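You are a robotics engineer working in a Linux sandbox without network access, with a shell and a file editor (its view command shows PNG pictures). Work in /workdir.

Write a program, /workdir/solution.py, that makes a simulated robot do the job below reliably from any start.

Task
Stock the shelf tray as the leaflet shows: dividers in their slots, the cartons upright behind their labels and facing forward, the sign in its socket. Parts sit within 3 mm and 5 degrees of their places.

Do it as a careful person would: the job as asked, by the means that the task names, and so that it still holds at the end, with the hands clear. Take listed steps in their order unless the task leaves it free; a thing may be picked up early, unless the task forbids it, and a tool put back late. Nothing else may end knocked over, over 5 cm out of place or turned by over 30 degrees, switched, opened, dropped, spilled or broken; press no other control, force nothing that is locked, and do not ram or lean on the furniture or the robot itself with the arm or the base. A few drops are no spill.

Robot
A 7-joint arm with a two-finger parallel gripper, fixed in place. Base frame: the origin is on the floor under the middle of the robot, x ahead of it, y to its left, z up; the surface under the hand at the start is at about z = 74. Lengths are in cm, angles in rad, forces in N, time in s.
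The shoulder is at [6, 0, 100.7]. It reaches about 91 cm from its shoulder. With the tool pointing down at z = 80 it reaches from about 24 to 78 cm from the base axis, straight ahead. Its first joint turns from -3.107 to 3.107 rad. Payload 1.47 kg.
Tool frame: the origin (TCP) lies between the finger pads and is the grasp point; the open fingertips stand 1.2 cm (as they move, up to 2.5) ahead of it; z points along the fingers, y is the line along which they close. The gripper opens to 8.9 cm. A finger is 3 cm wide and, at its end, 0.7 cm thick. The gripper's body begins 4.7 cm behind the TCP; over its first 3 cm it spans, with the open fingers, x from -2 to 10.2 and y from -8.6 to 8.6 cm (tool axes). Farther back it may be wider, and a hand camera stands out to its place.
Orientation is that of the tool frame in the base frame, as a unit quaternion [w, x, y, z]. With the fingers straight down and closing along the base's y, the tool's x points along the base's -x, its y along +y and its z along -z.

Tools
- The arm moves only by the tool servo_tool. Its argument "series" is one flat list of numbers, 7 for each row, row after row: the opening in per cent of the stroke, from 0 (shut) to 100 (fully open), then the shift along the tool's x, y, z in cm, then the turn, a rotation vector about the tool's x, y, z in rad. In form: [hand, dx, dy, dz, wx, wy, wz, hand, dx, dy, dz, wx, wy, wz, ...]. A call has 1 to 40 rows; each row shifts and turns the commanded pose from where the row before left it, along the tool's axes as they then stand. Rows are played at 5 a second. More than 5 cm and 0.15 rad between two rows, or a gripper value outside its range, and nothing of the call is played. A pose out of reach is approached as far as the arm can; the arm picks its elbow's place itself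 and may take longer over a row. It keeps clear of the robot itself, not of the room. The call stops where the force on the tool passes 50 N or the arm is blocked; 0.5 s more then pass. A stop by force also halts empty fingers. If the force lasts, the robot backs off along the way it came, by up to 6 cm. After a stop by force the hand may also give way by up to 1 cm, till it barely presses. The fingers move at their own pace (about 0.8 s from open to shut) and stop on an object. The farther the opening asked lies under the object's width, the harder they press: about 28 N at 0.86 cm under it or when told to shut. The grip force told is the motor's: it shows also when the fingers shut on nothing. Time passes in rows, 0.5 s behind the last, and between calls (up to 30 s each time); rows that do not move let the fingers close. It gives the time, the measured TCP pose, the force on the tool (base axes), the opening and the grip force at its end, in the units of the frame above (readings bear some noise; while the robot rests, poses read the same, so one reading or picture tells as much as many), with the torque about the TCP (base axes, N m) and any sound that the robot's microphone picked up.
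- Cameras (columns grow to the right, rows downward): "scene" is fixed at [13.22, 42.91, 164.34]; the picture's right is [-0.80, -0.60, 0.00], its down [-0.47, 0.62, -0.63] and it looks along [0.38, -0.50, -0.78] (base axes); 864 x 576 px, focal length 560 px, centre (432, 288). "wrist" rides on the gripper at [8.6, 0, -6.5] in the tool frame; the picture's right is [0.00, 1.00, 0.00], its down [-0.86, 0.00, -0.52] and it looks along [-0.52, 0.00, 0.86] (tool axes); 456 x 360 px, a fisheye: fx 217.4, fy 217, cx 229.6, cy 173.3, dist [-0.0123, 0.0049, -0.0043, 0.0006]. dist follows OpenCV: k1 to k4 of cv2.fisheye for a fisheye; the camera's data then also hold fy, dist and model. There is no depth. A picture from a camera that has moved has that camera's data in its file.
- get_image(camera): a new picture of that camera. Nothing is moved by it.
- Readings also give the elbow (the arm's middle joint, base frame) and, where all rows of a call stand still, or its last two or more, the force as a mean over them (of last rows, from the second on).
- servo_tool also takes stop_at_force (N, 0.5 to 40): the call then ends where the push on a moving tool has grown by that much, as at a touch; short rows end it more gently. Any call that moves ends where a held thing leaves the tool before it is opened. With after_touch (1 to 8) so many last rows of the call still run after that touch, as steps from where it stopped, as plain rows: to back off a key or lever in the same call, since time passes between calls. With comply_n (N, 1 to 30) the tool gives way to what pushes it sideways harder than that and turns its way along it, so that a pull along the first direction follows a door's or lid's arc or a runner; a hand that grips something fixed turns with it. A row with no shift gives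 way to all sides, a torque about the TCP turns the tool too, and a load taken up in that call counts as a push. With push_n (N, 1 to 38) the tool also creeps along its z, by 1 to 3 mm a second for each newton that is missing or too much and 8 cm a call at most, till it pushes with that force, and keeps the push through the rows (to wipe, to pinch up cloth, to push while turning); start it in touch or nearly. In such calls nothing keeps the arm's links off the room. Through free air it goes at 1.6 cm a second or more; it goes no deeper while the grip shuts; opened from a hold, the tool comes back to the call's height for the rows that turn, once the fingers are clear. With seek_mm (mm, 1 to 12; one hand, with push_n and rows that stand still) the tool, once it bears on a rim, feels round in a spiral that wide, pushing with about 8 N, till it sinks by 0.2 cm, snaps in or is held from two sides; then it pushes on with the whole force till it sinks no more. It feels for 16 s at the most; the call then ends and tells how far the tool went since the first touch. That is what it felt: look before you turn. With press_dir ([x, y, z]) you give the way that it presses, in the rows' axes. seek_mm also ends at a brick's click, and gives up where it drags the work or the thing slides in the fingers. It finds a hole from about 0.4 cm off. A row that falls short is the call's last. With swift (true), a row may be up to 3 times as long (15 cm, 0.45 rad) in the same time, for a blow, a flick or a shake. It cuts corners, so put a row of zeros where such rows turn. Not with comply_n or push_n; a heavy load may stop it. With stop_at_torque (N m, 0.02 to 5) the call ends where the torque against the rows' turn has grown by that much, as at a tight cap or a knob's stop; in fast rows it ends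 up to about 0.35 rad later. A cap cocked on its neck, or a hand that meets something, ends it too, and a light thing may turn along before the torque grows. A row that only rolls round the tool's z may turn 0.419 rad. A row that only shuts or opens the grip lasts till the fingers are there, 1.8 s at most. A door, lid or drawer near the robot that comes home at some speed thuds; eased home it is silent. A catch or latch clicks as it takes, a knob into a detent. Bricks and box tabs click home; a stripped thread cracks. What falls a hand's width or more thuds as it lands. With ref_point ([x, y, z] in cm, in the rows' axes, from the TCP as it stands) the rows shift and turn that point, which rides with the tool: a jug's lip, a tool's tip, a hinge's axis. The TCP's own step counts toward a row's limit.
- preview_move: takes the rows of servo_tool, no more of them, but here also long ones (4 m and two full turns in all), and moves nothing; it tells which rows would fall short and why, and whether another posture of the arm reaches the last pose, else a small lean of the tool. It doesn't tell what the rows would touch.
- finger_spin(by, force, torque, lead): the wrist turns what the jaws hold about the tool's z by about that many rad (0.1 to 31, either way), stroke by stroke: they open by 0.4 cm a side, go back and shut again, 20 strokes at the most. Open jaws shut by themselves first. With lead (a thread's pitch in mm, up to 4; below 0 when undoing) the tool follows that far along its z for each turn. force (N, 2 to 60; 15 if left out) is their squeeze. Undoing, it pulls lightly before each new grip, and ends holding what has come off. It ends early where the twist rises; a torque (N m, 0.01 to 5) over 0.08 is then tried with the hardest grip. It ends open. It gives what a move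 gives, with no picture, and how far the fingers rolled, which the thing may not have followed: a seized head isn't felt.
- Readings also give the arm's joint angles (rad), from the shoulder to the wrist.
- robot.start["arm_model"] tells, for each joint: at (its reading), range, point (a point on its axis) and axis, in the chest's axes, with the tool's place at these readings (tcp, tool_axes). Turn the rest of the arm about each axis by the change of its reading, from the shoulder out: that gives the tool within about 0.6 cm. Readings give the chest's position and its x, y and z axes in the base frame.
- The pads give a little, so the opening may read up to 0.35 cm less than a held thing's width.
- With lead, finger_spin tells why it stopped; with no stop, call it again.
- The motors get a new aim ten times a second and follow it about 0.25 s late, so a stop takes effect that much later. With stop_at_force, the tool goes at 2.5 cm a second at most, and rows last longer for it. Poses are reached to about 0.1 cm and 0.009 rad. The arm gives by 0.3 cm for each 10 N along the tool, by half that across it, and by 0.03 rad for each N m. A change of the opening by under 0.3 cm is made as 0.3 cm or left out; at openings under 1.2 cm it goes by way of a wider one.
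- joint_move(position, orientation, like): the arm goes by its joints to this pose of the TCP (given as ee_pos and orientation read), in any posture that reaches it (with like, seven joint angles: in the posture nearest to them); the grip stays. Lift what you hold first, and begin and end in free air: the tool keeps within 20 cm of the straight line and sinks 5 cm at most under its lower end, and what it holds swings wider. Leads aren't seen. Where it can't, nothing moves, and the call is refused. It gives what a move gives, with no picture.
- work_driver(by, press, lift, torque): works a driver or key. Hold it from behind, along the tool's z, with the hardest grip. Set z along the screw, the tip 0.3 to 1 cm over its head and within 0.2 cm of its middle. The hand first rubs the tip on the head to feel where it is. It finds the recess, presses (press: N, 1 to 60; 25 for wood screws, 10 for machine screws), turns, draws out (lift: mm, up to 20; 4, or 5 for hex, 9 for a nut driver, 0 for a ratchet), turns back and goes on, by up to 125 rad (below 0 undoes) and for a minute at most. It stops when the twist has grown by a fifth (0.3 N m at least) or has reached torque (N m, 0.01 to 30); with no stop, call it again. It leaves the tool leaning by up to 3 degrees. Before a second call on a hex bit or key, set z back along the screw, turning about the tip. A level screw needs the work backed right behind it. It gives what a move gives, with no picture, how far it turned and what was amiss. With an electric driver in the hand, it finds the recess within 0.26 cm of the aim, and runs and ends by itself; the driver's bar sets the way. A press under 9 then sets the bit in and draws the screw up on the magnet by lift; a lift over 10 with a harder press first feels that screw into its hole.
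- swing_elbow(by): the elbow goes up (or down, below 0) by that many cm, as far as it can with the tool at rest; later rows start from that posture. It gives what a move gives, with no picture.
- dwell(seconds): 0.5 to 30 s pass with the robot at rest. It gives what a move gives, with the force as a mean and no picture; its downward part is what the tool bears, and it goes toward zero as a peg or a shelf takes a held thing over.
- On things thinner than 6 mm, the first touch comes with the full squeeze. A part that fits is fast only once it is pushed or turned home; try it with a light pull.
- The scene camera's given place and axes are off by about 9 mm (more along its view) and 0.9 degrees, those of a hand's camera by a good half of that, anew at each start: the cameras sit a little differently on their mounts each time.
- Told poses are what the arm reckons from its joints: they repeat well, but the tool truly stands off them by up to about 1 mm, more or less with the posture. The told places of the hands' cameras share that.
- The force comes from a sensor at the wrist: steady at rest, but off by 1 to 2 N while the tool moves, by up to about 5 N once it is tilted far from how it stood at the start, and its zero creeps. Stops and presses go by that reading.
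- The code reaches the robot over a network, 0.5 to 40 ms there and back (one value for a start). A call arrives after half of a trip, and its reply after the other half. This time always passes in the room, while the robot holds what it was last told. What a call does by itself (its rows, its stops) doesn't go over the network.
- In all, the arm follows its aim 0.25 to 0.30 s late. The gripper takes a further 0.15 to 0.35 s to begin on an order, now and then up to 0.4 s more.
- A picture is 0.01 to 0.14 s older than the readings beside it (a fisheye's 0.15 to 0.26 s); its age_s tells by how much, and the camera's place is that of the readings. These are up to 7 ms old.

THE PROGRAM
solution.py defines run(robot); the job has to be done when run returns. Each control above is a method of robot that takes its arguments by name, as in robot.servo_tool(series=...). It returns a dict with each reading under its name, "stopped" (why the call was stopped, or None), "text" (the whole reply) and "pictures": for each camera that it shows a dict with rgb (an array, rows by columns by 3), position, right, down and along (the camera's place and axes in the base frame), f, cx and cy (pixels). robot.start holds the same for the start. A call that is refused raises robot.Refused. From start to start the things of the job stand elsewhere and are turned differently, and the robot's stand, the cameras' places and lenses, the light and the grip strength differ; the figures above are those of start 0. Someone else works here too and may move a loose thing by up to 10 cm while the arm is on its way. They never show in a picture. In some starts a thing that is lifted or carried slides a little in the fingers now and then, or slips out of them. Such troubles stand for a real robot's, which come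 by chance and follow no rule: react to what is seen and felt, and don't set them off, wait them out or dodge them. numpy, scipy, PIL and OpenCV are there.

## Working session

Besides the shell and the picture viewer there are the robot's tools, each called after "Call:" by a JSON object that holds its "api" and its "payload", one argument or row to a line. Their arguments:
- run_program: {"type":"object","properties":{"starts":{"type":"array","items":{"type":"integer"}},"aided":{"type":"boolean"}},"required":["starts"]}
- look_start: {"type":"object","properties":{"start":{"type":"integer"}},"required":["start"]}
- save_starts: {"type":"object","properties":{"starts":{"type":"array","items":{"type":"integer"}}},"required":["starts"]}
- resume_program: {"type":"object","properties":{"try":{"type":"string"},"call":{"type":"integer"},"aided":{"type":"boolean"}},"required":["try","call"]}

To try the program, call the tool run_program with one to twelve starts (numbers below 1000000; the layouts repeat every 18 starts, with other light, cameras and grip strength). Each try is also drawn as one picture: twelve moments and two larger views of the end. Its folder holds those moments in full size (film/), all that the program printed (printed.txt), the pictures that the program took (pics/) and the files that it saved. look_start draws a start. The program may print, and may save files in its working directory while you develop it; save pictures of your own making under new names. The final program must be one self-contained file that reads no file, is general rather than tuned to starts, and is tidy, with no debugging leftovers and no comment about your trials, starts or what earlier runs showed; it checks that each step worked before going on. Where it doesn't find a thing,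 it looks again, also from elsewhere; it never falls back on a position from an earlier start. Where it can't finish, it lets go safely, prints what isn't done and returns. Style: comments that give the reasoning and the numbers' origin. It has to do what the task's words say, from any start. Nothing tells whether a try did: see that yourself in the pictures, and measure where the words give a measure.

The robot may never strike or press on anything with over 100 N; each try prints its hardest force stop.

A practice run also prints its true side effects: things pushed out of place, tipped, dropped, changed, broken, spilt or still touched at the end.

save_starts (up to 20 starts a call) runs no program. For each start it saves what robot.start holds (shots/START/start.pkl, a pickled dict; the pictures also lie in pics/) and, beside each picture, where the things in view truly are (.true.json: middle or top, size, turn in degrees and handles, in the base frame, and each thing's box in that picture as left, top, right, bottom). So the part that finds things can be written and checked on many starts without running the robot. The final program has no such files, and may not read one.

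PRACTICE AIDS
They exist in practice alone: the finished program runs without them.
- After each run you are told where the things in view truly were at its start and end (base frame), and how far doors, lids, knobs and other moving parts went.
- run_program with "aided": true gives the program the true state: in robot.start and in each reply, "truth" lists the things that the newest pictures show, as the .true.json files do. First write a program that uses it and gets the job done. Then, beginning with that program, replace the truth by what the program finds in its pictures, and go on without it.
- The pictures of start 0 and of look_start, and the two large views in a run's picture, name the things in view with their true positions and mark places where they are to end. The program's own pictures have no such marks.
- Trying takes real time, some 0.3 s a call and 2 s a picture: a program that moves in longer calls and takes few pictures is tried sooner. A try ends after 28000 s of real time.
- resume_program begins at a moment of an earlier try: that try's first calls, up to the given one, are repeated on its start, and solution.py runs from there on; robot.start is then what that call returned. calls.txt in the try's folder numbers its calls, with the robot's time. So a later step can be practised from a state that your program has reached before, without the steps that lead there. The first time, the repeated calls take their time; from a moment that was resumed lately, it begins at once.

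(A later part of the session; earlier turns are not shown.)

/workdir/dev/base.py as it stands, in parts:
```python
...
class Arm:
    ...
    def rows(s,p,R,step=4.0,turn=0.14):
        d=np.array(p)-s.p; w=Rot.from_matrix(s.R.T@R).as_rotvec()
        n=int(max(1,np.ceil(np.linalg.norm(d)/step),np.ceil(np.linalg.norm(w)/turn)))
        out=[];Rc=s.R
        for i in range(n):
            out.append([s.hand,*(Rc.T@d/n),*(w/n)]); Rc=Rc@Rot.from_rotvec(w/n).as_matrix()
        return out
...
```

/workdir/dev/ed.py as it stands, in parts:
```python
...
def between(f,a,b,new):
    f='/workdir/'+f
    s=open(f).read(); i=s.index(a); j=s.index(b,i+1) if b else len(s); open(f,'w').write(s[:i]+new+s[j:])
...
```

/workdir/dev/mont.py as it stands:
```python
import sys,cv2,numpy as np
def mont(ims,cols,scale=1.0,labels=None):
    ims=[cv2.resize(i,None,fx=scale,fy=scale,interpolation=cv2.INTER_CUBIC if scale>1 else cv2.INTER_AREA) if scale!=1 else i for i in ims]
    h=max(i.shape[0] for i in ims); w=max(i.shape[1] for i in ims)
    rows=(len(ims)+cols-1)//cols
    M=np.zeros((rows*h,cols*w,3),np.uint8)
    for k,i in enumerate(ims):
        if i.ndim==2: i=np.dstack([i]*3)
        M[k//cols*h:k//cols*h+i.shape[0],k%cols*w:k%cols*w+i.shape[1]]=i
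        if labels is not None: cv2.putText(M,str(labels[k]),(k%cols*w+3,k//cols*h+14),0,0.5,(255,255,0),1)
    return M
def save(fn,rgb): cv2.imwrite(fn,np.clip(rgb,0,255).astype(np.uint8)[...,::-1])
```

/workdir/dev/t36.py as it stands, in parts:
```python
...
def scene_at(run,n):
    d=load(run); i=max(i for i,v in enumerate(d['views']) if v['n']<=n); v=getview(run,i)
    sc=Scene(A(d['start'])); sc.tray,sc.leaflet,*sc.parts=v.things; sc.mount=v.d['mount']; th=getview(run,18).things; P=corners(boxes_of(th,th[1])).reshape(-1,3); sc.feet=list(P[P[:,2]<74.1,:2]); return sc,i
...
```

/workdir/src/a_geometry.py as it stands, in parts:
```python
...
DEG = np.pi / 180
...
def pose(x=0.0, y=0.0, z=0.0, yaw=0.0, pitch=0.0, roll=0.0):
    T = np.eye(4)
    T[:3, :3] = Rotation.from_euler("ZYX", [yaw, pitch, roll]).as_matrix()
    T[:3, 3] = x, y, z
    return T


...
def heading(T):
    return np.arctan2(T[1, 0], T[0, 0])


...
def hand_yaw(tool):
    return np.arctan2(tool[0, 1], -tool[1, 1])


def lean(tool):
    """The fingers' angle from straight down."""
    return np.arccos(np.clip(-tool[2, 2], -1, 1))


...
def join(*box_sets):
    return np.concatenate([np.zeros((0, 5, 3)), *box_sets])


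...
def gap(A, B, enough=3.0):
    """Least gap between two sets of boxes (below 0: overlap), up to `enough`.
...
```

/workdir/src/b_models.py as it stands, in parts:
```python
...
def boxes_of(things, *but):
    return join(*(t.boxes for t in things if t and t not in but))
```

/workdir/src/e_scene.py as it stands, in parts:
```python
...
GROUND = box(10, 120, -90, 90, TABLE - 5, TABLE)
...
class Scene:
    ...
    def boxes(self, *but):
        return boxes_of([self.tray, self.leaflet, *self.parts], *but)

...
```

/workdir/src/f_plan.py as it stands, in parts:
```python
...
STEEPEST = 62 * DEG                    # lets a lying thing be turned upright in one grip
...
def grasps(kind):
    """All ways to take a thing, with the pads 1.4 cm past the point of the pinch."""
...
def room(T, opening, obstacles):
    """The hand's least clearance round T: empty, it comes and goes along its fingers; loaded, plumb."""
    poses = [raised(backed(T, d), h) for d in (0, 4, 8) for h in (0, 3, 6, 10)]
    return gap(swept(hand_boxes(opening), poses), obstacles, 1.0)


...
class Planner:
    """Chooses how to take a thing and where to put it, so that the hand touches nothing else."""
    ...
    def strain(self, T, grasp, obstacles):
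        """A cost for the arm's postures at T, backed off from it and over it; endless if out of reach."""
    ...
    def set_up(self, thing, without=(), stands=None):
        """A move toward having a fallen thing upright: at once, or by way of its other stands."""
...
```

```bash
cd /workdir; cat src/g_job.py src/d_arm.py
```

```text
# --------------------------------------------------------------------- job

Hold = namedtuple("Hold", "thing grasp T origin")  # T: the thing in the tool frame; origin: where it stood


class Job:
    def __init__(self, robot):
        self.arm = Arm(robot)
        self.scene = Scene(self.arm)
        self.planner = Planner(self.scene)
        self.hold = None

    def goals(self, kind):
        return [self.scene.tray.T @ P for P in places(kind)]

    def review(self, thing, within):
        """Note whether a thing sits in one of its places; the task allows 3 mm and 5 degrees."""
        thing.home = None
        for number, goal in enumerate(self.goals(thing.kind)):
            for G in alike(thing.kind, goal):
                shift, turn = apart(thing.T, G)
                if shift < within and turn < 3.5 * DEG and thing.faced:
                    thing.home = number
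        return thing.home is not None

    def open_places(self, kind):
        taken = {t.home for t in self.scene.parts if t.kind is kind}
        return [n for n in range(kind.count) if n not in taken]

    def is_holding(self):
        """The pads give by up to 0.35 cm; without the thing they close by 0.9, or shut."""
        hold = self.hold
        if hold:
            hold.thing.T = self.arm.tool @ hold.T
            if abs(self.arm.opening - hold.grasp.width) > min(0.45, 0.75 * hold.grasp.width):
                self.scene.lose(hold.thing, hold.thing.xy)
                self.hold = None
        return self.hold is not None

    def take(self, move):
        """Look at the thing from just over it, go in, and grip; False if it needs a new plan."""
        arm, scene, thing, grasp = self.arm, self.scene, move.thing, move.grasp
        planned = thing.T
        arm.grip(move.opening)
        arm.travel(backed(thing.T @ grasp.T, grasp.standoff), scene.boxes())
        view = scene.look()
        if not scene.confirm(thing, [view]):
            raise Trouble(f"the {thing.kind.name} is not where it was")
        scene.check_round(view, thing.xy, thing)
        shift, turn = apart(planned, thing.T)
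        if shift > 0.4 or turn > 4 * DEG:
            return False
        pick = thing.T @ grasp.T
        arm.steer(backed(pick, grasp.standoff - 2), min(0.15, (move.opening - grasp.width) / 6))
        if arm.feel(pick) > 0.3:
            arm.back_off(grasp.standoff)
            raise Trouble(f"the fingers met something on their way to the {thing.kind.name}")
        arm.grip(grasp.width - 0.9)  # from 0.86 under the width on they press with full force
        # The pads centre it and turn it square to themselves.
        held = screw(unscrew(inv(arm.tool) @ pick) * (1, 0, 1, 0, 1, 0)) @ inv(grasp.T)
        self.hold = Hold(thing, grasp, held, thing.T)
        if not self.is_holding():
            arm.grip(move.opening)
            arm.back_off(grasp.standoff)
            raise Trouble(f"the {thing.kind.name} is not between the fingers")
        return True

    def lower(self, goal):
        """Let the held thing down until it stands; where a rim catches it, move it off the rim."""
        arm, hold, kind = self.arm, self.hold, self.hold.thing.kind
        foot, target = hold.T[:3, 3], goal @ inv(hold.T)
        rim = 1.8 if kind is SIGN else 2.6  # of the socket and of the slots, over the tray's floor

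        def height():
            return arm.tool[2, 3] - target[2, 3]

        arm.steer(raised(target, height()), 0.1, foot)
        free = arm.wrench
        # The joints' play shows anew after a long way, so the aim is set again just before it counts.
        if not arm.feel(raised(target, 0.8 if kind in CARTONS else rim + 0.8)):
            arm.steer(raised(target, height()), 0.05, foot)
            arm.feel(raised(target, -0.5))
        for _ in range(9):
            if not self.is_holding():
                raise Trouble(f"the {kind.name} slipped out")
            if height() < 0.3:
                return
            force, torque = arm.press(free)
            if force[2] < BEARS:  # a chamfer has led it in; the arm gives about 0.02 cm per N
                target = pose(*(arm.tool[:2, 3] - target[:2, 3] + 0.02 * force[:2])) @ target
            elif height() < rim - 0.45 or not self.scene.in_tray(goal[:2, 3]) or self.stands_at(goal):
                return  # it had slid down in the fingers, and so it met the floor early
            else:
                target = pose(*0.15 * self.way_off(force, torque)) @ target
                arm.follow([raised(arm.aim, 1)] * 2)
                arm.steer(raised(target, height()), 0.05, foot)
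            arm.feel(raised(target, -0.5))
        raise Trouble(f"the {kind.name} does not go down to its place")

    def stands_at(self, goal):
        """Does the held thing look more like standing at the goal than like hanging where it should?"""
        thing, view = self.hold.thing, self.scene.look()
        fits = [fit_edges(thing.kind, on_table(Thing(thing.kind, T)), 3, [view], self.scene.boxes(thing))
                for T in (goal, thing.T)]
        (seen, standing), (_, hanging) = fits
        return standing > max(0.62, hanging + 0.1) and apart(seen, goal)[0] < 0.5

    def way_off(self, force, torque):
        """The level direction that takes the held thing off what pushes it so.

        A chamfer pushes the right way by itself; of a flat rim, the torque tells on which side it is.
        """
        foot = self.arm.tool[:3, :3] @ self.hold.T[:3, 3]
        side = np.cross((0, 0, 1), torque - np.cross(foot, force)) / (self.hold.thing.kind.size[0] / 2)
        way = (force - side)[:2]
        return way / (np.linalg.norm(way) + 1e-9)

    def put(self, goal):
        """Carry the held thing over the goal, set it down and look how it stands."""
        arm, scene, hold = self.arm, self.scene, self.hold
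        thing = hold.thing
        obstacles = join(scene.boxes(thing), GROUND)
        # On the way it may slide down in the fingers by a centimetre or two.
        hover = next(raised(goal, h) for h in np.arange(5.0, 40)
                     if gap(carry_boxes(raised(goal, h), thing.kind.boxes), obstacles) >= 2.5)
        arm.travel(hover @ inv(hold.T), obstacles, carry_boxes(hold.T, thing.kind.boxes), 2.4)
        view = scene.look()
        if not self.is_holding():
            raise Trouble(f"the {thing.kind.name} slipped out")
        scene.check_round(view, goal[:2, 3], thing)
        if scene.in_tray(goal[:2, 3]):
            scene.check(scene.tray, view, 150, 0.5)
        self.lower(goal)
        slid = apart(arm.tool @ hold.T, goal)[0] > 0.4
        thing.T = goal
        self.let_go()
        # From straight above, a divider that is askew in its slot looks much like a seated one.
        views = [scene.look()]
        if slid or not scene.confirm(thing, views) or not self.review(thing, 0.2):
            if not scene.confirm(thing, views + scene.round_about(thing.xy)):
                raise Trouble(f"the {thing.kind.name} does not stand where it was put")
            self.review(thing, 0.23)

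    def let_go(self):
        hold, self.hold = self.hold, None
        opening, _ = widest(self.arm.tool, hold.grasp.width, self.scene.boxes(hold.thing))
        self.arm.grip(max(opening, 1.6))  # under 1.2 the fingers would open wider first
        self.arm.back_off(hold.grasp.standoff + 1)

    def free_hand(self):
        """After a trouble, set down what is still held: where it came from, or on a free spot."""
        for attempt in range(3):
            if self.is_holding():
                back = attempt == 0 and not self.scene.in_tray(self.hold.origin[:2, 3])
                goal = self.planner.refuge(self.hold, [self.hold.origin] * back)
                try:
                    if goal is not None:
                        self.put(goal)
                except Trouble as trouble:
                    print(trouble)
        if self.is_holding():  # at least it is not dropped
            self.arm.feel(raised(self.arm.aim, TABLE - self.arm.aim[2, 3]))
            if self.is_holding():
                self.let_go()

    def step(self, kind):
        """Make the next move toward having this kind of part in its places."""
        loose, numbers = [t for t in self.scene.parts if t.home is None], self.open_places(kind)
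        things = [t for t in loose if t.kind is kind]
        if not things:
            raise Trouble(f"a {kind.name} was not found")
        if kind in CARTONS and len(numbers) > 1:
            numbers = [n for n in numbers if n < 2]
        goals = [A for n in numbers for A in alike(kind, self.goals(kind)[n])]
        fallen = (self.planner.set_up(t) for t in loose if not t.upright)
        move = next(filter(None, fallen), None) or self.planner.next_move(things, goals, loose)
        if move is None:
            raise Trouble(f"no way was found to place a {kind.name}")
        if not move.thing.faced and self.scene.in_tray(move.goal[:2, 3]):
            self.scene.find_front(move.thing)
            if not move.thing.faced:
                raise Trouble(f"the front of a {kind.name} was not seen")
        elif self.take(move):
            self.put(move.goal)

    def do(self):
        """Work in the leaflet's order. After any trouble, and at the end, the table is looked over."""
        troubles, known, checked = dict.fromkeys(PARTS, 0), False, False
        for _ in range(90):  # 18 moves if all goes well
            kind = next((k for k in PARTS if self.open_places(k) and troubles[k] < 6), None)
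            try:
                if not known or not (kind or checked):
                    self.scene.survey()
                    known = checked = True
                    for thing in self.scene.parts:
                        self.review(thing, 0.27)
                elif kind:
                    checked = False
                    self.step(kind)
                else:
                    return
            except (Trouble, self.arm.robot.Refused) as trouble:
                print(trouble)
                known = False
                troubles[kind or SIGN] += 1
                self.free_hand()
                if sum(troubles.values()) > 16:
                    return


def run(robot):
    job = Job(robot)
    try:
        job.do()
        job.arm.follow(job.arm.joints.over(job.arm.aim, HIGH))
    except (Trouble, robot.Refused) as trouble:
        print(trouble)
    for kind in PARTS:
        if job.open_places(kind):
            print(f"Not done: {len(job.open_places(kind))} x {kind.name} not in place.")
# --------------------------------------------------------------------- arm

BEARS = 2.5  # an upward force that is well over the sensor's noise and the friction in a slot


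class Trouble(Exception):
    """Things are not as they were thought to be; the table must be looked over anew."""


def tool_pose(reply):
    T = pose(*reply["ee_pos"])
    T[:3, :3] = Rotation.from_quat(np.roll(reply["orientation"], -1)).as_matrix()
    return T


def roll(angles):
    """How far the wrist is rolled: as it straightens, the fifth joint adds to the last."""
    return angles[6] + angles[4] * np.cos(angles[5])


class Joints:
    """The arm's geometry, to know beforehand what it reaches."""

    def __init__(self, start):
        model, chest = start["arm_model"], pose(*start["chest position"])
        chest[:3, :3] = np.transpose(start["chest axes"])
        tool = pose(*model["tcp"])
        tool[:3, :3] = np.transpose(model["tool_axes"])
        self.at, self.tool = np.array(model["at"]), chest @ tool
        self.points = apply(chest, model["point"])
        self.axes = np.array(model["axis"]) @ chest[:3, :3].T
        self.axes /= np.linalg.norm(self.axes, axis=1, keepdims=True)
        self.low, self.high = np.transpose(model["range"]) + [[0.2], [-0.2]]
        self.low[3] = 0.65  # with a straighter elbow the arm follows badly

    def forward(self, angles):
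        T, points, axes = np.eye(4), [], []
        for point, axis, turn in zip(self.points, self.axes, angles - self.at):
            points.append(apply(T, point))
            axes.append(T[:3, :3] @ axis)
            joint = screw([0, 0, 0, *(axis * turn)])
            joint[:3, 3] = point - joint[:3, :3] @ point
            T = T @ joint
        return T @ self.tool, np.array(points), np.array(axes)

    def bearing(self, T):
        """Direction and distance of a pose from the first joint's axis."""
        x, y = T[:2, 3] - self.points[0, :2]
        return np.arctan2(y, x), np.hypot(x, y)

    def solve(self, T):
        """Joint angles for a tool pose with the elbow up, or None."""
        azimuth = self.bearing(T)[0]
        angles = np.array([azimuth, 0.3, 0, 1.5, 0, 1.2, wrap(azimuth - hand_yaw(T))])
        for _ in range(20):
            now, points, axes = self.forward(angles)
            turn = cv2.Rodrigues(T[:3, :3] @ now[:3, :3].T)[0].ravel()
            miss = np.r_[T[:3, 3] - now[:3, 3], 30 * turn]
            if np.linalg.norm(miss) < 0.1:
                angles[6] = wrap(angles[6])
                return angles if ((angles > self.low) & (angles < self.high)).all() else None
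            slope = np.c_[np.cross(axes, now[:3, 3] - points), 30 * axes]
            slope[2] = 0  # the upper arm stays unrolled
            step = np.linalg.solve(slope @ slope.T + np.eye(7), slope @ miss)
            angles += step / max(1, abs(step).max() / 0.6)
        return None

    def in_reach(self, T):
        """The pose, drawn toward the robot as far as it takes to reach it."""
        azimuth = self.bearing(T)[0]
        drawn = (pose(-d * np.cos(azimuth), -d * np.sin(azimuth)) @ T for d in range(0, 25, 2))
        return next((near for near in drawn if self.solve(near) is not None), T)

    def over(self, T, height):
        """Poses that lead up from T to this height, plumb as far as the arm reaches."""
        poses = glide(T, raised(T, height - T[2, 3]), 2.5) if height > T[2, 3] + 0.01 else []
        return poses if poses and self.solve(poses[-1]) is not None else [self.in_reach(P) for P in poses]

    def links(self, angles):
        """Boxes round the forearm and the wrist."""
        tool, points, _ = self.forward(angles)
        return join(rod(points[3], points[5], 5.5), rod(points[5], apply(tool, (0, 0, -25)), 5))


class Arm:
    """Moves the tool. Rows add to the pose last commanded, so that is kept as `aim`."""

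    STROKE = 8.9

    def __init__(self, robot):
        self.robot, self.joints = robot, Joints(robot.start)
        self.note(robot.start)
        self.aim, self.asked = self.tool, self.STROKE

    def note(self, reply):
        self.tool, self.opening = tool_pose(reply), reply["grip_width"]
        self.angles, self.elbow = np.array(reply["joint angles"]), reply["elbow"]
        self.wrench = np.array([reply["ft_force"], np.multiply(reply["ft_torque"], 100)])  # N and N cm
        return reply

    def play(self, poses, **options):
        """Go through these poses, a row each or more if need be; gives the reason for a stop, if any."""
        poses = [T for A, B in zip([self.aim, *poses], poses) for T in glide(A, B, 4.9, ease=False)]
        for rows in (poses[first:first + 40] for first in range(0, len(poses), 40)):
            series = [float(value) for A, B in zip([self.aim, *rows], rows)
                      for value in (100 * (self.asked / self.STROKE), *unscrew(inv(A) @ B))]
            stopped = self.note(self.robot.servo_tool(series=series, **options))["stopped"]
            self.aim = rows[-1]
            shift, turn = apart(self.aim, self.tool)
            if stopped or shift > 0.8 or turn > 0.05:
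                self.aim = self.tool
                return stopped or "fell short"
        return None

    def follow(self, poses):
        stopped = self.play(poses)
        if stopped:
            raise Trouble(f"the arm stopped: {stopped}")

    def steer(self, target, within, point=(0, 0, 0)):
        """Come to a near pose, so that `point` (tool frame) is `within` so much of its plumb line.

        The joints stick until the aim is about 1 mm ahead, so what is missing is added to it.
        """
        self.follow(glide(self.aim, target, 1.5))
        for _ in range(4):
            miss = (apply(target, point) - apply(self.tool, point)) * (1, 1, 0)
            turn = unscrew(inv(self.tool) @ target)[3:]
            turn *= np.linalg.norm(turn) > 0.6 * DEG
            if np.linalg.norm(miss) < within and not turn.any():
                break
            about = pose(*point)
            self.aim = pose(*(-0.6 * miss)) @ target @ about @ screw([0, 0, 0, *(-0.6 * turn)]) @ inv(about)
            self.follow([target])

    def feel(self, target, force=5):
        """Go to the target unless something is touched first; gives the way that is left.

        A stop acts 0.25 s late and the arm gives 0.3 cm per 10 N, so at 1 to 1.7 cm/s
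        a touch ends 8 to 14 N over the force asked for.
        """
        step = np.clip(apart(self.aim, target)[0] / 38, 0.2, 0.34)
        stopped = self.play(glide(self.aim, target, step, ease=False), stop_at_force=force)
        return np.linalg.norm(target[:3, 3] - self.tool[:3, 3]) if stopped else 0.0

    def press(self, free):
        """Go down from a touch until something bears the tool, by 0.6 cm at most.

        Gives the force and the torque over the `free` ones; 0.3 cm on a firm thing make about 5 N.
        """
        for _ in range(2):
            self.follow([raised(self.aim, -0.3)] * 3)
            if self.wrench[0, 2] - free[0, 2] > BEARS:
                break
        return self.wrench - free

    def back_off(self, distance):
        self.follow(glide(self.aim, backed(self.aim, distance), 2))

    def grip(self, opening):
        self.asked = float(np.clip(opening, 0, self.STROKE))
        self.play([self.aim])

    def picture(self):
        # A picture is up to 0.26 s older than the readings, so the arm rests first.
        self.note(self.robot.dwell(seconds=0.5))
        return self.robot.get_image(camera="wrist")["pictures"]["wrist"]

    def posture(self, T, obstacles):
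        """The joint angles for the tool at T, if it is in reach with the arm clear of the obstacles."""
        angles = self.joints.solve(T)
        return angles if angles is not None and gap(self.joints.links(angles), obstacles) > 1 else None

    def unwind(self):
        """Rows can wind the arm toward its joints' limits; high over the table, a joint move undoes that."""
        self.follow(self.joints.over(self.aim, HIGH + 6))  # a joint move may sink by 5
        azimuth, (x, y, _) = self.joints.bearing(self.aim)[0], self.joints.points[0]
        rest = hand_pose(x + 45 * np.cos(azimuth), y + 45 * np.sin(azimuth), HIGH + 6, azimuth)
        turn = np.roll(Rotation.from_matrix(rest[:3, :3]).as_quat(), 1)
        with contextlib.suppress(self.robot.Refused):
            self.note(self.robot.joint_move(position=rest[:3, 3].tolist(), orientation=turn.tolist(),
                                            like=self.joints.solve(rest).tolist()))
            self.aim = self.tool

    def travel(self, target, obstacles, load=join(), margin=1.5):
        """Up, across at the least height that is clear, and down to the target."""
        angles = self.joints.solve(target)
        if angles is None:
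            raise Trouble("a pose is out of reach")
        if len(load) == 0 and abs(self.angles[[2, 4]]).max() > 1.8:
            self.unwind()
        # The last joint can't turn all the way round, which decides the way to turn.
        sweep = self.joints.bearing(target)[0] - self.joints.bearing(self.aim)[0] - roll(angles) + roll(self.angles)
        sweep += wrap(hand_yaw(target) - hand_yaw(self.aim) - sweep)
        boxes = join(hand_boxes(self.asked if len(load) == 0 else self.opening), load)
        for lift, bow in itertools.product((0, 2, 4, 6, 9, 12, 15, 19), (0, 8, 16)):
            if bow == 0:
                up, down = ([T, *self.joints.over(T, max(self.aim[2, 3], target[2, 3]) + lift)] for T in (self.aim, target))
            first, across = up[-1], glide(up[-1], down[-1], 4 - bow / 8, sweep)
            length = np.linalg.norm(down[-1][:2, 3] - first[:2, 3]) + 1e-6
            for T in across:  # bowed toward the robot, the way leads round the leaflet
                T[0, 3] -= min(bow, length / 2) * np.sin(np.pi * np.linalg.norm(T[:2, 3] - first[:2, 3]) / length)
            if gap(swept(boxes, [first, *across]), obstacles, margin) >= margin:
                break
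        else:
            raise Trouble("no way is free")
        self.follow(up[1:] + across + down[-2::-1])
        if self.elbow[2] < self.joints.forward(angles)[1][3, 2] - 1.5:  # rows let it drift to the side
            self.note(self.robot.swing_elbow(by=25))
```

```bash
cd /workdir; cat src/e_scene.py; cat dev/t36.py dev/drops.py build.sh sum.sh lg.sh
```

```text
# ------------------------------------------------------------------- scene

GROUND = box(10, 120, -90, 90, TABLE - 5, TABLE)
ALL_ROUND = np.array([-140, -70, 0, 70, 140]) * DEG


class Scene:
    """What stands where, kept up to date with the hand camera."""

    def __init__(self, arm):
        self.arm, self.mount = arm, np.zeros(6)
        self.tray, self.leaflet, self.parts = None, None, []
        self.surveys, self.calibrated = 0, False
        self.last_seen = []  # spots where parts went missing
        self.feet = []       # spots where things have stood on the table

    def boxes(self, *but):
        return boxes_of([self.tray, self.leaflet, *self.parts], *but)

    def missing(self):
        return [kind for kind in PARTS if sum(t.kind is kind for t in self.parts) < kind.count]

    def lose(self, thing, xy):
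        self.parts.remove(thing)
        self.last_seen.append(xy)

    def in_tray(self, xy):
        x, y, _ = apply(inv(self.tray.T), (*xy, TABLE))
        return bool((abs(x) < 8.3 and abs(y) < 14.6) or np.hypot(x - SOCKET, y) < 1)

    def look(self):
        picture = self.arm.picture()
        return View(picture, self.arm.tool, self.arm.opening, self.mount)

    def tour(self, poses):
        """Pictures from those of the poses that the open hand can get to."""
        views, obstacles = [], self.boxes()
        for T in poses:
            if gap(carry_boxes(T, hand_boxes(Arm.STROKE)), obstacles) >= 3 and self.arm.posture(T, obstacles) is not None:
                self.arm.travel(T, obstacles)
                if self.arm.asked < Arm.STROKE:
                    self.arm.grip(Arm.STROKE)
                views.append(self.look())
        return views

    def overview(self):
        """Two arcs of views that cover the arm's reach; each time from new places."""
        self.surveys += 1
        shift, (x, y, _) = 11 * np.sin(2.4 * (self.surveys - 1)), self.arm.joints.points[0]
        poses = []
        for reach, tilt, azimuths in ((56, 35, (-44, -22, 0, 22, 44)), (42, 8, (48, 24, 0, -24, -48))):
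            for azimuth in np.add(azimuths, shift) * DEG:
                poses.append(hand_pose(x + reach * np.cos(azimuth), y + reach * np.sin(azimuth),
                                       HIGH, azimuth, tilt * DEG))
        return self.tour(poses)

    def round_about(self, xy, yaws=ALL_ROUND, height=22, tilt=10 * DEG):
        """Pictures of a spot of the table from these sides. At 22 the hand clears every part."""
        poses = []
        for yaw in yaws:
            T = hand_pose(0, 0, TABLE + height, yaw, tilt)
            eye, along = apply(T, CAMERA), T[:3, :3] @ SIGHT
            T[:2, 3] = xy - (eye + along * (TABLE + 4 - eye[2]) / along[2])[:2]
            poses.append(T)
        return self.tour(poses)

    def survey(self):
        """Look the table over: find the tray and the leaflet, and account for every part."""
        wide = self.overview()
        if not (self.tray and self.follow_tray(wide, 0.4)):
            self.find_tray(wide)
        leaflet, share = find_leaflet(self.tray, wide)
        if share > 0.5:
            self.leaflet = leaflet
        elif not self.leaflet:
            raise Trouble("the leaflet was not found")
        close = self.round_about(self.tray.xy)
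        views, of_tray = wide + close, near_views(self.tray, wide, 7) + close
        if self.calibrated:
            self.follow_tray(close, 0.1)
        else:
            self.seat_camera(self.tray, of_tray, views)
        for thing in list(self.parts):
            # A divider can't stray in its slot, and cartons would hide it there.
            if not (thing.kind is DIVIDER and thing.home is not None) and not self.confirm(thing, views):
                self.lose(thing, thing.xy)
        self.search(views)
        if not self.calibrated and not self.missing():  # only now is it safe to fly low
            low = self.round_about(self.tray.xy, -ALL_ROUND, 11)
            self.calibrated = self.seat_camera(self.tray, of_tray + low, views)
            for thing in self.parts:
                self.confirm(thing, views)
        points = corners(self.boxes(self.leaflet)).reshape(-1, 3)
        self.feet += list(points[points[:, 2] < TABLE + 0.1, :2])
        for carton in [t for t in self.parts if not t.faced]:
            self.find_front(carton)

    def move_tray(self, T):
        for thing in self.parts:
            if self.in_tray(thing.xy):
                thing.T = T @ inv(self.tray.T) @ thing.T
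        self.tray.T = T

    def follow_tray(self, views, noise):
        """Refit the tray, which is loose; a change within the fit's noise is not taken over."""
        tray = Thing(TRAY, self.tray.T)
        found = settle(tray, views, self.boxes(self.tray), 5) > 0.5
        shift, turn = apart(tray.T, self.tray.T)
        if found and shift + 10 * turn > noise:
            self.move_tray(tray.T)
        return found

    def seat_camera(self, tray, views, all_views):
        tray = Thing(TRAY, tray.T)
        mount, share = calibrate(tray, views, self.boxes(self.tray), self.mount)
        if share > 0.6:
            self.tray, self.mount = self.tray or tray, mount
            self.move_tray(tray.T)
        for view in all_views + views:
            view.remount(self.mount)
        return share > 0.6

    def find_tray(self, views):
        self.calibrated = False
        for tray in candidates(TRAY, views, 4):
            near = near_views(tray, views, 7)
            if near and self.seat_camera(tray, near, views):
                return
        raise Trouble("the tray was not found")

    def read_print(self, thing, views):
        """How well a carton's print agrees; where it clearly shows the front, that is taken over."""
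        if thing.kind not in CARTONS:
            return 1.0
        T, agreement, lead = orient(thing, near_views(thing, views, 6), self.boxes(thing))
        if lead > 3 or not thing.faced:  # the smallest mark, the honeycomb, gives 3 in one good view
            thing.T, thing.faced = T, lead > 3
        return agreement

    def confirm(self, thing, views):
        """Is it still about there? If so, its pose is brought up to date."""
        before, faced = thing.T, thing.faced
        if settle(thing, views, self.boxes(thing)) > 0.5:
            shift, turn = apart(before, thing.T)
            if thing.kind in CARTONS and (shift > 1 or turn > 10 * DEG):
                thing.faced = False  # once moved, it may have been turned by any angle
            if self.read_print(thing, views) > 0.3:
                return True
        thing.T, thing.faced = before, faced
        return False

    def admit(self, found, views):
        """Add the best of these (share of edges, thing) to the parts; gives whether there were any."""
        count = len(self.parts)
        rated = [(share * self.read_print(thing, views), thing) for share, thing in found if share > 0.55]
        for rating, thing in sorted(rated, key=lambda r: -r[0]):
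            # It must rest on something, and not inside it.
            if rating > 0.42 and thing.kind in self.missing() and abs(gap(thing.boxes, join(self.boxes(), GROUND))) < 0.35:
                self.parts.append(thing)
        return len(self.parts) > count

    def search(self, views):
        """Seek the parts that are not accounted for: first upright, then any way up."""
        while self.missing() and self.search_upright(views):
            pass  # each find explains what hid another
        spots = self.last_seen[::-1] + [np.array([x, y]) for x in (42, 68) for y in (0, -32, 32)]
        for xy in spots:
            if self.missing():
                views += self.round_about(xy, ALL_ROUND + 15 * DEG * np.sin(self.surveys))
                self.search_upright(views)
            while self.missing() and self.search_fallen(views, xy):
                pass
        if not self.missing():
            self.last_seen = []

    def search_upright(self, views):
        found = []
        for kind in self.missing():
            for thing in [Thing(kind, self.tray.T @ P) for P in places(kind)] + candidates(kind, views, kind.count + 3):
                thing.T[2, 3] = TABLE + FLOOR * self.in_tray(thing.xy)
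                if gap(thing.boxes, self.boxes()) > -1:
                    found.append((settle(thing, views, self.boxes()), thing))
        return self.admit(found, views)

    def search_fallen(self, views, xy):
        things, found = [self.tray, self.leaflet, *self.parts], []
        for line in stray_lines(views, things, xy)[:8]:
            near = views_of(np.linspace(*line, 5), views, 6)
            others = boxes_of(t for t in things if np.linalg.norm(t.xy - line[0][:2]) < 35)
            for kind in self.missing() if len(near) > 2 else []:
                for start in hang(kind, line, near, others):
                    T, share = fit_edges(kind, anyhow(kind, start), 6, near, others)
                    afloat = lowest(carry_boxes(T, kind.boxes)) - TABLE
                    found.append((share, Thing(kind, raised(T, -afloat) if abs(afloat) < 0.3 else T)))
        return self.admit(found, views)

    def find_front(self, carton):
        """The cough carton's lid looks alike both ways round, so its sides must be seen."""
        views = []
        for yaw in heading(carton.T) + np.array([0, 180, 40, 220, -40, 140]) * DEG:
            if not carton.faced:
                views += self.round_about(carton.xy, [yaw], tilt=0)
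                self.read_print(carton, views)

    def check_round(self, view, xy, but):
        """Make sure that the loose parts in plain sight near a spot have not been moved."""
        for thing in self.parts:
            if thing is not but and thing.home is None and np.linalg.norm(thing.xy - xy) < 15:
                self.check(thing, view, 60, 0.4)

    def check(self, thing, view, enough, least):
        """If `enough` of its edge points are in sight, at `least` this share must be where expected."""
        others = self.boxes(thing)
        if len(view.edges_of(thing.kind, thing.T, others)[0]) > enough:
            T, share = fit_edges(thing.kind, on_table(thing), 3, [view], others)
            if share < least or apart(T, thing.T)[0] > 0.6:
                raise Trouble(f"a {thing.kind.name} is not where it was")


from lib import *
class A(Arm):
    def __init__(s,start): s.joints=Joints(start)
def scene_at(run,n):
    d=load(run); i=max(i for i,v in enumerate(d['views']) if v['n']<=n); v=getview(run,i)
    sc=Scene(A(d['start'])); sc.tray,sc.leaflet,*sc.parts=v.things; sc.mount=v.d['mount']; th=getview(run,18).things; P=corners(boxes_of(th,th[1])).reshape(-1,3); sc.feet=list(P[P[:,2]<74.1,:2]); return sc,i
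if __name__=='__main__':
  import re
  for run in ('011_start13','011_start14'):
    n=[int(l[1:].split()[0]) for l in open(f'runs/{run}/log.txt') if 'no way' in l][0]
    sc,i=scene_at(run,n); pl=Planner(sc); print(run,n)
    for t in sc.parts:
        if 'aller' in t.kind.name or 'cough' in t.kind.name: print(t.kind.name,(inv(sc.tray.T)@t.T)[:3,3],round(heading(t.T)/DEG,1))
    t=[t for t in sc.parts if 'aller' in t.kind.name and t.T[2,3]<74.3][0]; G=sc.tray.T@places(t.kind)[2]
    obs=join(sc.boxes(t),GROUND)
    for g in grasps(t.kind):
        if lean(g.T)<.1 and abs(np.sin(hand_yaw(g.T)))<.1: print(g.T[:3,3],round(hand_yaw(g.T)/DEG),round(pl.room(t.T@g.T,g.width+1,obs),2),round(pl.room(G@g.T,g.width+.5,obs),2),pl.reaches(t.T@g.T,obs),pl.reaches(G@g.T,obs))


# ======== development: artificial drops ========
DROPS = dict(divider=2, carton=3, sign=1)
_travel, _follow = Arm.travel, Arm.follow
def _t(arm, target, obstacles, load=join(), margin=1.5):
    if 'rng' not in _S:
        _S['rng'] = np.random.default_rng(int(abs(arm.robot.start['pictures']['wrist']['rgb'].sum())) % 100000); _S['left'] = dict(DROPS)
    kind = {0: None, 1: 'carton', 4: 'divider', 3: 'sign'}[len(load)]
    _S['drop'] = bool(kind and _S['left'][kind] and _S['rng'].random() < dict(divider=.45, carton=.28, sign=1)[kind])
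    if _S['drop']: _S['left'][kind] -= 1
    return _travel(arm, target, obstacles, load, margin)
def _f(arm, poses):
    if _S.get('drop'):
        _S['drop'] = False
        k = int(_S['rng'].integers(5, len(poses))); asked = arm.asked
        _follow(arm, poses[:k]); arm.asked = min(8.9, max(1.6, arm.opening + .5))
        arm.play(poses[k:k + 4]); L('DROP at row', k, 'of', len(poses), _p(arm.tool)); arm.grip(asked)
        raise Trouble('dropped on purpose')
    return _follow(arm, poses)
Arm.travel, Arm.follow = _t, _f
#!/bin/bash
# ./build.sh [extra dev files...]  -> solution.py
cd /workdir; cat src/[a-y]_*.py "$@" > solution.py; python -m py_compile solution.py
#!/bin/bash
for r in /workdir/runs/$1*; do echo "== $(basename $r) moves $(grep -c MOVE $r/log.txt) $(tail -1 $r/log.txt)"; grep -E -e 'TROUBLE|DROP|SOUND|EARLY|PRESS|NUDGE|UNWOUND|LOST|PARK|Error|left the' $r/log.txt | sed 's/ cpu=[0-9]*//' | cut -c1-200 | head -${2:-12}; done
#!/bin/bash
# lg.sh run from to [pattern to drop]
awk -v a=$2 -v b=$3 -F'[][ ]' '$2+0>=a && $2+0<=b' /workdir/runs/$1/log.txt | grep -v -E "${4:-XXXX}" | sed -e 's/ cpu=[0-9]*//' -e 's/ q \[.*\] / /' | cut -c1-${5:-150}
```

```bash
cd /workdir; cat dev/lib.py dev/debug.py dev/ed.py; cat > dev/t50.py <<'EOF'
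from t36 import *
for run,n in (('017_start110',684),('017_start112',405)):
    sc,i=scene_at(run,n); pl=Planner(sc); print(run,n,'tray',sc.tray.T[:3,3].round(1),'leaflet',sc.leaflet.T[:3,3].round(1),round(heading(sc.leaflet.T)/DEG,1))
    for t in sc.parts:
        if not t.upright:
            print(t.kind.name,(t.T@t.kind.middle)[:3,3].round(2),'z axis',t.T[:3,2].round(2),'gap leaflet',gap(t.boxes,sc.leaflet.boxes),'tray',gap(t.boxes,sc.tray.boxes))
            for g in grasps(t.kind):
                P=t.T@g.T
                if lean(P)<STEEPEST:
                    w=g.width+.44
                    r=[round(room(P,w,o),2) for o in (sc.leaflet.boxes,sc.tray.boxes,boxes_of(sc.parts,t),GROUND)]
                    if min(r)>-0.5: print(g.T[:3,3].round(1),P[:3,2].round(2),round(hand_yaw(P)/DEG),r,pl.strain(P,g,join(sc.boxes(t),GROUND)))
EOF
cd dev; python t50.py
```

```text
import sys,pickle,glob,time,json
sys.path.insert(0,'/workdir/dev')
from mont import *
exec(''.join(open(f).read() for f in sorted(glob.glob('/workdir/src/[a-y]_*.py'))))
np.set_printoptions(precision=2,suppress=True,linewidth=170)
def toolT(ee):
    T=np.eye(4); q=ee[1]; T[:3,:3]=Rotation.from_quat([*q[1:],q[0]]).as_matrix(); T[:3,3]=ee[0]; return T
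def oldviews(run):
    L=[p for p in pickle.load(open(f'/workdir/runs/{run}/log.pkl','rb')) if p['cam']=='wrist']
    T={}
    for p in L:
        for t in p.get('truth') or []: T[tuple(t['centre'])]=t
    return [View(p,toolT(p['ee']),p['grip'],np.zeros(6)) for p in L],list(T.values())
def draw(v,things,k=2,hand=False):
    im=cv2.resize(v.picture['rgb'],None,fx=k,fy=k,interpolation=cv2.INTER_CUBIC)
    for t in things:
        _,uv,_=v.edges_of(t.kind,t.T,boxes_of(things,t))
        for u,w in ((uv+.5)*k-.5).round().astype(int): cv2.circle(im,(int(u),int(w)),1,(255,0,0),-1)
    if hand:
        for a,b in box_edges(v.hand):
            uv=((v.project(np.linspace(a,b,12))+.5)*k-.5).round().astype(np.int32); cv2.polylines(im,[uv],False,(0,255,0),1)
    return im
KINDS={k.name:k for k in (TRAY,LEAFLET)+PARTS}
_C={}
def load(run):
    if run not in _C: _C[run]=pickle.load(open(f'/workdir/runs/{run}/views.pkl','rb'))
    return _C[run]
def getview(run,i):
    d=load(run)['views'][i]; v=View(d['pic'],d['tool'],d['opening'],d['mount']); v.d=d
    v.things=[Thing(KINDS[n],T.copy()) for n,T,r in d['state']]; return v
def show(items,cols=3,k=1,overlay=False,fn='/workdir/pics/a.png'):
    ims=[]
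    for run,i in items:
        v=getview(run,i); ims.append(draw(v,v.things if overlay else [],k)[:int(310*k)])
    save(fn,mont(ims,cols,1,[f'{r[-7:]} {i}' for r,i in items]))


# ======== development logging (never in the final file) ========
import pickle, time, traceback
np.set_printoptions(precision=2, suppress=True, linewidth=170)
_LOG = open('log.txt', 'w'); _VIEWS = []; _S = {}
def L(*a):
    print(f"[{_S.get('n',0)} t={_S.get('t',0):.0f} cpu={time.process_time():.0f}]", *a, file=_LOG, flush=True)
def _p(T): return f"({T[0,3]:.2f},{T[1,3]:.2f},{T[2,3]:.2f} y{heading(T)/DEG:.1f} l{min(lean(T),np.pi-lean(T))/DEG:.1f})"
class _Robot:
    def __init__(s, r): s.r = r; s.start = r.start; s.Refused = r.Refused
    def __getattr__(s, name):
        f = getattr(s.r, name)
        def g(**k):
            r = f(**k); _S['n'] = _S.get('n', 0) + 1; _S['t'] = r.get('t') or _S.get('t', 0)
            if r.get('truth'): _S['truth'] = r['truth']
            if name != 'get_image': _S['last'] = r
            if name == 'swing_elbow': L('   swing', r['ee_pos'], np.array(r['joint angles']), r['stopped'])
            if name == 'servo_tool':
                L('   servo', len(k['series']) // 7, 'F' if 'stop_at_force' in k else '', r['ee_pos'], 'f', r['ft_force'], 'g', r['grip_width'], r['grip_force'], 'q', np.array(r['joint angles']), (r['stopped'] or '')[:70], 'SOUND' + r['text'].split('sound')[1][:60] if 'sound' in r['text'] else '')
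            return r
        return g
def _wrap(cls, name, before=None, after=None):
    f = getattr(cls, name)
    def g(*a, **k):
        if before: before(*a, **k)
        r = f(*a, **k)
        if after: after(r, *a, **k)
        return r
    setattr(cls, name, g)
def _state(sc): return [(t.kind.name, t.T.copy(), t.home) for t in (sc.tray, sc.leaflet, *sc.parts) if t]
def _look(v, sc):
    _VIEWS.append(dict(pic=v.picture, tool=v.tool, opening=sc.arm.opening, mount=sc.mount.copy(), state=_state(sc), truth=_S.get('truth'), n=_S['n'])); _S['truth'] = None
    L('  view', len(_VIEWS) - 1)
def _err(t):
    tr = _VIEWS[-1]['truth'] or []
    c = apply(t.T, (0, 0, t.kind.size[2] / 2))
    e = [(*(c - q['centre']), wrap(heading(t.T) - (q['yaw'] + 90) * DEG) / DEG) for q in tr if t.kind.name in q['name'] and np.linalg.norm(c - q['centre']) < 3]
    return 'err' + str(np.array(e[0])) if e else ''
_wrap(Scene, 'look', after=_look)
def _rel(s, t): return f'{t.kind.name[:3]}' + (str(min(((inv(s.tray.T @ P) @ t.T)[:2, 3] for P in places(t.kind)), key=np.linalg.norm)) if s.in_tray(t.xy) and t.upright else _p(t.T))
_wrap(Scene, 'survey', after=lambda r, s: L('SURVEY', 'tray', _p(s.tray.T), 'mount', s.mount[:3], s.mount[3:] / DEG, 'missing', [k.name for k in s.missing()], '\n', *[_rel(s, t) for t in s.parts]))
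_wrap(Scene, 'seat_camera', after=lambda r, s, t, v, a: L('  seat', r, len(v), _p(s.tray.T) if s.tray else '', s.mount[:3], s.mount[3:] / DEG))
_wrap(Scene, 'lose', before=lambda s, t, xy: L('LOST', t.kind.name, _p(t.T)))
_wrap(Scene, 'admit', after=lambda r, s, f, v: L('  admit', r, *[f'{t.kind.name[:3]} {sh:.2f}{_p(t.T)}{"*" * (t in s.parts)}' for sh, t in sorted(f, key=lambda f: -f[0])[:5]]) if s.surveys > 1 or s.missing() else 0)
_se = settle
def settle(thing, views, others, *a):
    r = _se(thing, views, others, *a)
    if len(views) == 1 or (len(views) < 7 and _S['n'] > 65) or (thing.home is not None and r < .6): L('  settle' + '*' * (len(views) > 1), thing.kind.name[:5], f'{r:.2f}', _p(thing.T), _err(thing) if len(views) == 1 else '')
    return r
_or = orient
def orient(c, views, others):
    r = _or(c, views, others)
    if len(views) == 1: L('  print', f'{r[1]:.2f} {r[2]:.1f}', 'TURNED' if apart(r[0], c.T)[1] > .1 else '')
    return r
_wrap(Job, 'take', before=lambda j, m: L('MOVE', m.thing.kind.name, _p(m.thing.T), '->', _p(inv(j.scene.tray.T) @ m.goal) if j.scene.in_tray(m.goal[:2, 3]) else 'PARK' + _p(m.goal), f'cost {m.cost:.2f} open {m.opening:.1f} grasp', _p(m.grasp.T)))
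_wrap(Job, 'lower', after=lambda r, j, g: L('  lowered', (inv(g) @ j.arm.tool @ j.hold.T)[:3, 3]))
_wrap(Job, 'stands_at', after=lambda r, j, g: L('  EARLY', r, (inv(g) @ j.hold.thing.T)[:3, 3], [f'{f[0][1]:.2f}' for f in _S['fits'][-2:]], _err(j.hold.thing)))
_wrap(Job, 'way_off', after=lambda r, j, f, t: L('  NUDGE', r))
_wrap(Arm, 'press', after=lambda r, a, f: L('  PRESS', *r))
_wrap(Arm, 'unwind', after=lambda r, a: L('  UNWOUND', a.angles))
_wrap(Job, 'put', after=lambda r, j, g: L('  placed', *[(t.home, (inv(g) @ t.T)[:2, 3]) for t in j.scene.parts if apart(t.T, g)[0] < 2]))
_fe = fit_edges
def fit_edges(kind, place, free, views, others, *a):
    r = _fe(kind, place, free, views, others, *a); _S.setdefault('fits', []).append((r, place(np.zeros(free)))); del _S['fits'][:-3]
    if kind is TRAY: L('  trayfit', len(views), f'{r[1]:.2f} {apart(r[0], place(np.zeros(free)))[0]:.2f}')
    return r
_ti = Trouble.__init__
def _tinit(s, m): L('TROUBLE', m, [f'{f[0][1]:.2f}' for f in _S.get('fits', [])[-1:]]); _ti(s, m)
Trouble.__init__ = _tinit
_run = run
def run(robot):
    try: _run(_Robot(robot))
    except Exception: L(traceback.format_exc()); print(traceback.format_exc()[-600:])
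    finally:
        L('END'); pickle.dump(dict(views=_VIEWS, start={k: v for k, v in robot.start.items() if k != 'pictures'}), open('views.pkl', 'wb'))
def sub(f,a,b):
    f='/workdir/'+f
    s=open(f).read(); assert s.count(a)==1,(f,a,s.count(a)); open(f,'w').write(s.replace(a,b))
def between(f,a,b,new):
    f='/workdir/'+f
    s=open(f).read(); i=s.index(a); j=s.index(b,i+1) if b else len(s); open(f,'w').write(s[:i]+new+s[j:])
A,B,C,D,E,F,G=['src/'+n+'.py' for n in 'a_geometry b_models c_vision d_arm e_scene f_plan g_job'.split()]
017_start110 684 tray [56.  5. 74.] leaflet [73.7 -2.3 74. ] 0.4
allergy syrup carton [71.1  -6.41 76.34] z axis [ 0.01 -1.    0.01] gap leaflet 0.36767945268781244 tray 3.0
[-0.9  0.   9.3] [ 0.    0.3  -0.95] -90 [np.float64(-0.4), 1.0, 1.0, np.float64(0.63)] 0.0
[-0.9  0.   9.1] [ 0.   0.1 -1. ] -90 [np.float64(-0.28), 1.0, 1.0, np.float64(0.88)] 0.0
[-0.9 -0.   8.9] [ 0.   -0.11 -0.99] -90 [np.float64(-0.29), 1.0, np.float64(0.98), np.float64(0.86)] 0.0
[-0.9 -0.   8.7] [ 0.   -0.31 -0.95] -90 [np.float64(-0.41), 1.0, np.float64(0.96), np.float64(0.61)] 0.0
[-0.9  0.   8.7] [ 0.   -0.31 -0.95] 90 [np.float64(-0.41), 1.0, np.float64(0.96), np.float64(0.61)] 0.0
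[-0.9  0.   8.9] [ 0.   -0.11 -0.99] 90 [np.float64(-0.29), 1.0, np.float64(0.98), np.float64(0.86)] 0.0
[-0.9  0.   9.1] [ 0.   0.1 -1. ] 90 [np.float64(-0.28), 1.0, 1.0, np.float64(0.88)] 0.0
[-0.9  0.   9.3] [ 0.    0.3  -0.95] 90 [np.float64(-0.4), 1.0, 1.0, np.float64(0.63)] 0.0
[-0.9  0.  10. ] [ 0.    0.3  -0.95] -90 [np.float64(-0.4), 1.0, 1.0, np.float64(0.63)] 0.0
[-0.9  0.   9.8] [ 0.   0.1 -1. ] -90 [np.float64(-0.27), 1.0, 1.0, np.float64(0.88)] 0.0
[-0.9 -0.   9.6] [ 0.   -0.11 -0.99] -90 [np.float64(-0.28), 1.0, 1.0, np.float64(0.86)] 0.0
[-0.9 -0.   9.4] [ 0.   -0.31 -0.95] -90 [np.float64(-0.41), 1.0, np.float64(0.97), np.float64(0.62)] 0.0
[-0.9  0.   9.4] [ 0.   -0.31 -0.95] 90 [np.float64(-0.41), 1.0, np.float64(0.97), np.float64(0.62)] 0.0
[-0.9  0.   9.6] [ 0.   -0.11 -0.99] 90 [np.float64(-0.28), 1.0, 1.0, np.float64(0.86)] 0.0
[-0.9  0.   9.8] [ 0.   0.1 -1. ] 90 [np.float64(-0.27), 1.0, 1.0, np.float64(0.88)] 0.0
[-0.9  0.  10. ] [ 0.    0.3  -0.95] 90 [np.float64(-0.4), 1.0, 1.0, np.float64(0.63)] 0.0
[-0.9  0.  10.9] [ 0.    0.3  -0.95] -90 [np.float64(-0.4), 1.0, 1.0, np.float64(0.64)] 0.0
[-0.9  0.  10.7] [ 0.   0.1 -1. ] -90 [np.float64(-0.27), 1.0, 1.0, np.float64(0.89)] 0.0
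[-0.9 -0.  10.5] [ 0.   -0.11 -0.99] -90 [np.float64(-0.28), 1.0, 1.0, np.float64(0.87)] 0.0
[-0.9 -0.  10.3] [ 0.   -0.31 -0.95] -90 [np.float64(-0.4), 1.0, np.float64(0.97), np.float64(0.62)] 0.0
[-0.9  0.  10.5] [ 0.   -0.11 -0.99] 90 [np.float64(-0.28), 1.0, 1.0, np.float64(0.87)] 0.0
[-0.9  0.  10.7] [ 0.   0.1 -1. ] 90 [np.float64(-0.27), 1.0, 1.0, np.float64(0.89)] 0.0
[-0.9  0.  10.9] [ 0.    0.3  -0.95] 90 [np.float64(-0.4), 1.0, 1.0, np.float64(0.64)] 0.0
[-1.6  0.   7.2] [-0.    0.49 -0.87] -90 [np.float64(-0.24), 1.0, 1.0, 1.0] 0.0
[-1.7  0.   7. ] [ 0.    0.3  -0.95] -90 [np.float64(-0.01), 1.0, 1.0, 1.0] 0.0
[-1.7  0.   6.8] [ 0.   0.1 -1. ] -90 [np.float64(0.12), 1.0, np.float64(0.98), 1.0] 0.0
[-1.7 -0.   6.6] [ 0.   -0.11 -0.99] -90 [np.float64(0.11), 1.0, np.float64(0.96), 1.0] 0.0
[-1.7 -0.   6.4] [ 0.   -0.31 -0.95] -90 [np.float64(-0.02), 1.0, np.float64(0.95), 1.0] 0.0
[-1.6 -0.   6.2] [ 0.01 -0.51 -0.86] -90 [np.float64(-0.27), 1.0, np.float64(0.91), 1.0] 0.0
[-1.7  0.   6.4] [ 0.   -0.31 -0.95] 90 [np.float64(-0.02), 1.0, np.float64(0.81), 1.0] 0.0
[-1.7  0.   6.6] [ 0.   -0.11 -0.99] 90 [np.float64(0.11), 1.0, np.float64(0.96), 1.0] 0.0
[-1.7  0.   6.8] [ 0.   0.1 -1. ] 90 [np.float64(0.12), 1.0, np.float64(0.98), 1.0] 0.0
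[-1.7  0.   7. ] [ 0.    0.3  -0.95] 90 [np.float64(-0.01), 1.0, 1.0, 1.0] 0.0
[-1.6  0.   7.2] [-0.    0.49 -0.87] 90 [np.float64(-0.24), 1.0, 1.0, 1.0] 0.0
allergy syrup carton [71.25  9.75 76.39] z axis [ 0.03 -1.    0.02] gap leaflet 0.001473158003788555 tray 0.005013391826733216
[0.  1.6 6.2] [ 0.01 -0.51 -0.86] 92 [np.float64(-0.47), np.float64(-0.16), np.float64(0.96), 1.0] 0.0
[0.  1.7 6.4] [ 0.01 -0.33 -0.95] 92 [np.float64(-0.23), np.float64(-0.18), 1.0, 1.0] 0.0
[0.  1.7 6.6] [ 0.   -0.12 -0.99] 92 [np.float64(-0.1), np.float64(-0.25), 1.0, 1.0] 0.0
[0.  1.7 6.8] [-0.    0.09 -1.  ] 92 [np.float64(-0.13), np.float64(-0.4), 1.0, 1.0] 0.0
[0.  1.7 6.8] [-0.    0.09 -1.  ] -88 [np.float64(-0.13), np.float64(-0.4), 1.0, 1.0] 0.0
[0.  1.7 6.6] [ 0.   -0.12 -0.99] -88 [np.float64(-0.1), np.float64(-0.25), 1.0, 1.0] 0.0
[0.  1.7 6.4] [ 0.01 -0.33 -0.95] -88 [np.float64(-0.23), np.float64(-0.18), 1.0, 1.0] 0.0
[0.  1.6 6.2] [ 0.01 -0.51 -0.86] -88 [np.float64(-0.47), np.float64(-0.16), np.float64(0.96), 1.0] 0.0
017_start112 405 tray [50.9 -0.1 74. ] leaflet [70.3  8.3 74. ] -1.7
multivitamin carton [67.89  2.78 76.29] z axis [0.03 1.   0.01] gap leaflet -0.0002594349966660303 tray 1.603357464924664
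[-1.7  0.   7.3] [-0.01 -0.3  -0.95] 88 [np.float64(-0.37), np.float64(0.85), 1.0, 1.0] 0.0
[-1.7  0.   7.1] [-0.01 -0.1  -1.  ] 88 [np.float64(-0.24), np.float64(0.85), 1.0, 1.0] 0.0
[-1.7 -0.   6.9] [ 0.    0.11 -0.99] 88 [np.float64(-0.24), np.float64(0.86), 1.0, 1.0] 0.0
[-1.7 -0.   6.7] [ 0.01  0.31 -0.95] 88 [np.float64(-0.37), np.float64(0.86), 1.0, 1.0] 0.0
[-1.7  0.   6.7] [ 0.01  0.31 -0.95] -92 [np.float64(-0.37), np.float64(0.86), 1.0, 1.0] 0.0
[-1.7  0.   6.9] [ 0.    0.11 -0.99] -92 [np.float64(-0.24), np.float64(0.86), 1.0, 1.0] 0.0
[-1.7  0.   7.1] [-0.01 -0.1  -1.  ] -92 [np.float64(-0.24), np.float64(0.85), 1.0, 1.0] 0.0
[-1.7  0.   7.3] [-0.01 -0.3  -0.95] -92 [np.float64(-0.37), np.float64(0.85), 1.0, 1.0] 0.0
```

```bash
cd /workdir; python - <<'EOF'
import sys; sys.path.insert(0,'dev')
from ed import *
between(B,"        # Shallower pinches fit between full rows","        r = w - 0.04",'''        # Shallower pinches fit between full rows. Those off the axis are for when it lies,
        # the outermost for when it lies against something.
        spots = [(0, 1.7, 0), (0, 1, 1), (0, 0.1, 2.5)]
        spots += [(s * x, depth, cost) for s in (-1, 1) for x, depth, cost in ((0.8, 4, 1), (w - 0.1, height / 2, 3))]
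        pinches = [(pose(z=height - depth, yaw=yaw) @ pose(x), width, cost)
                   for yaw in (0, np.pi / 2) for x, depth, cost in spots]
''')
EOF
cat > dev/t51.py <<'EOF'
from t36 import *
for run,n in (('017_start110',684),('017_start112',405)):
    sc,i=scene_at(run,n); pl=Planner(sc)
    for t in sc.parts:
        if not t.upright:
            t0=time.time(); m=pl.set_up(t); print(run,t.kind.name,time.time()-t0)
            if m: print(m.cost,m.opening,m.grasp.T[:3,3],(t.T@m.grasp.T)[:3,2],m.goal[:3,3],m.goal[:3,2])
EOF
cd dev; python t51.py
```

```text
017_start110 allergy syrup carton 1.3507986068725586
8.33222135019897 5.3 [-3.    0.    5.81] [-0.    0.49 -0.87] [ 62.5 -20.   74. ] [0. 0. 1.]
017_start110 allergy syrup carton 4.760842800140381
4.831607330149035 5.6 [0.   3.11 5.25] [ 0.   -0.12 -0.99] [65.35 30.   76.3 ] [-1. -0.  0.]
017_start112 multivitamin carton 2.530575752258301
5.038540283490923 5.2 [-3.08  0.    5.6 ] [-0.01 -0.1  -1.  ] [43.   25.   76.25] [-1. -0.  0.]
```

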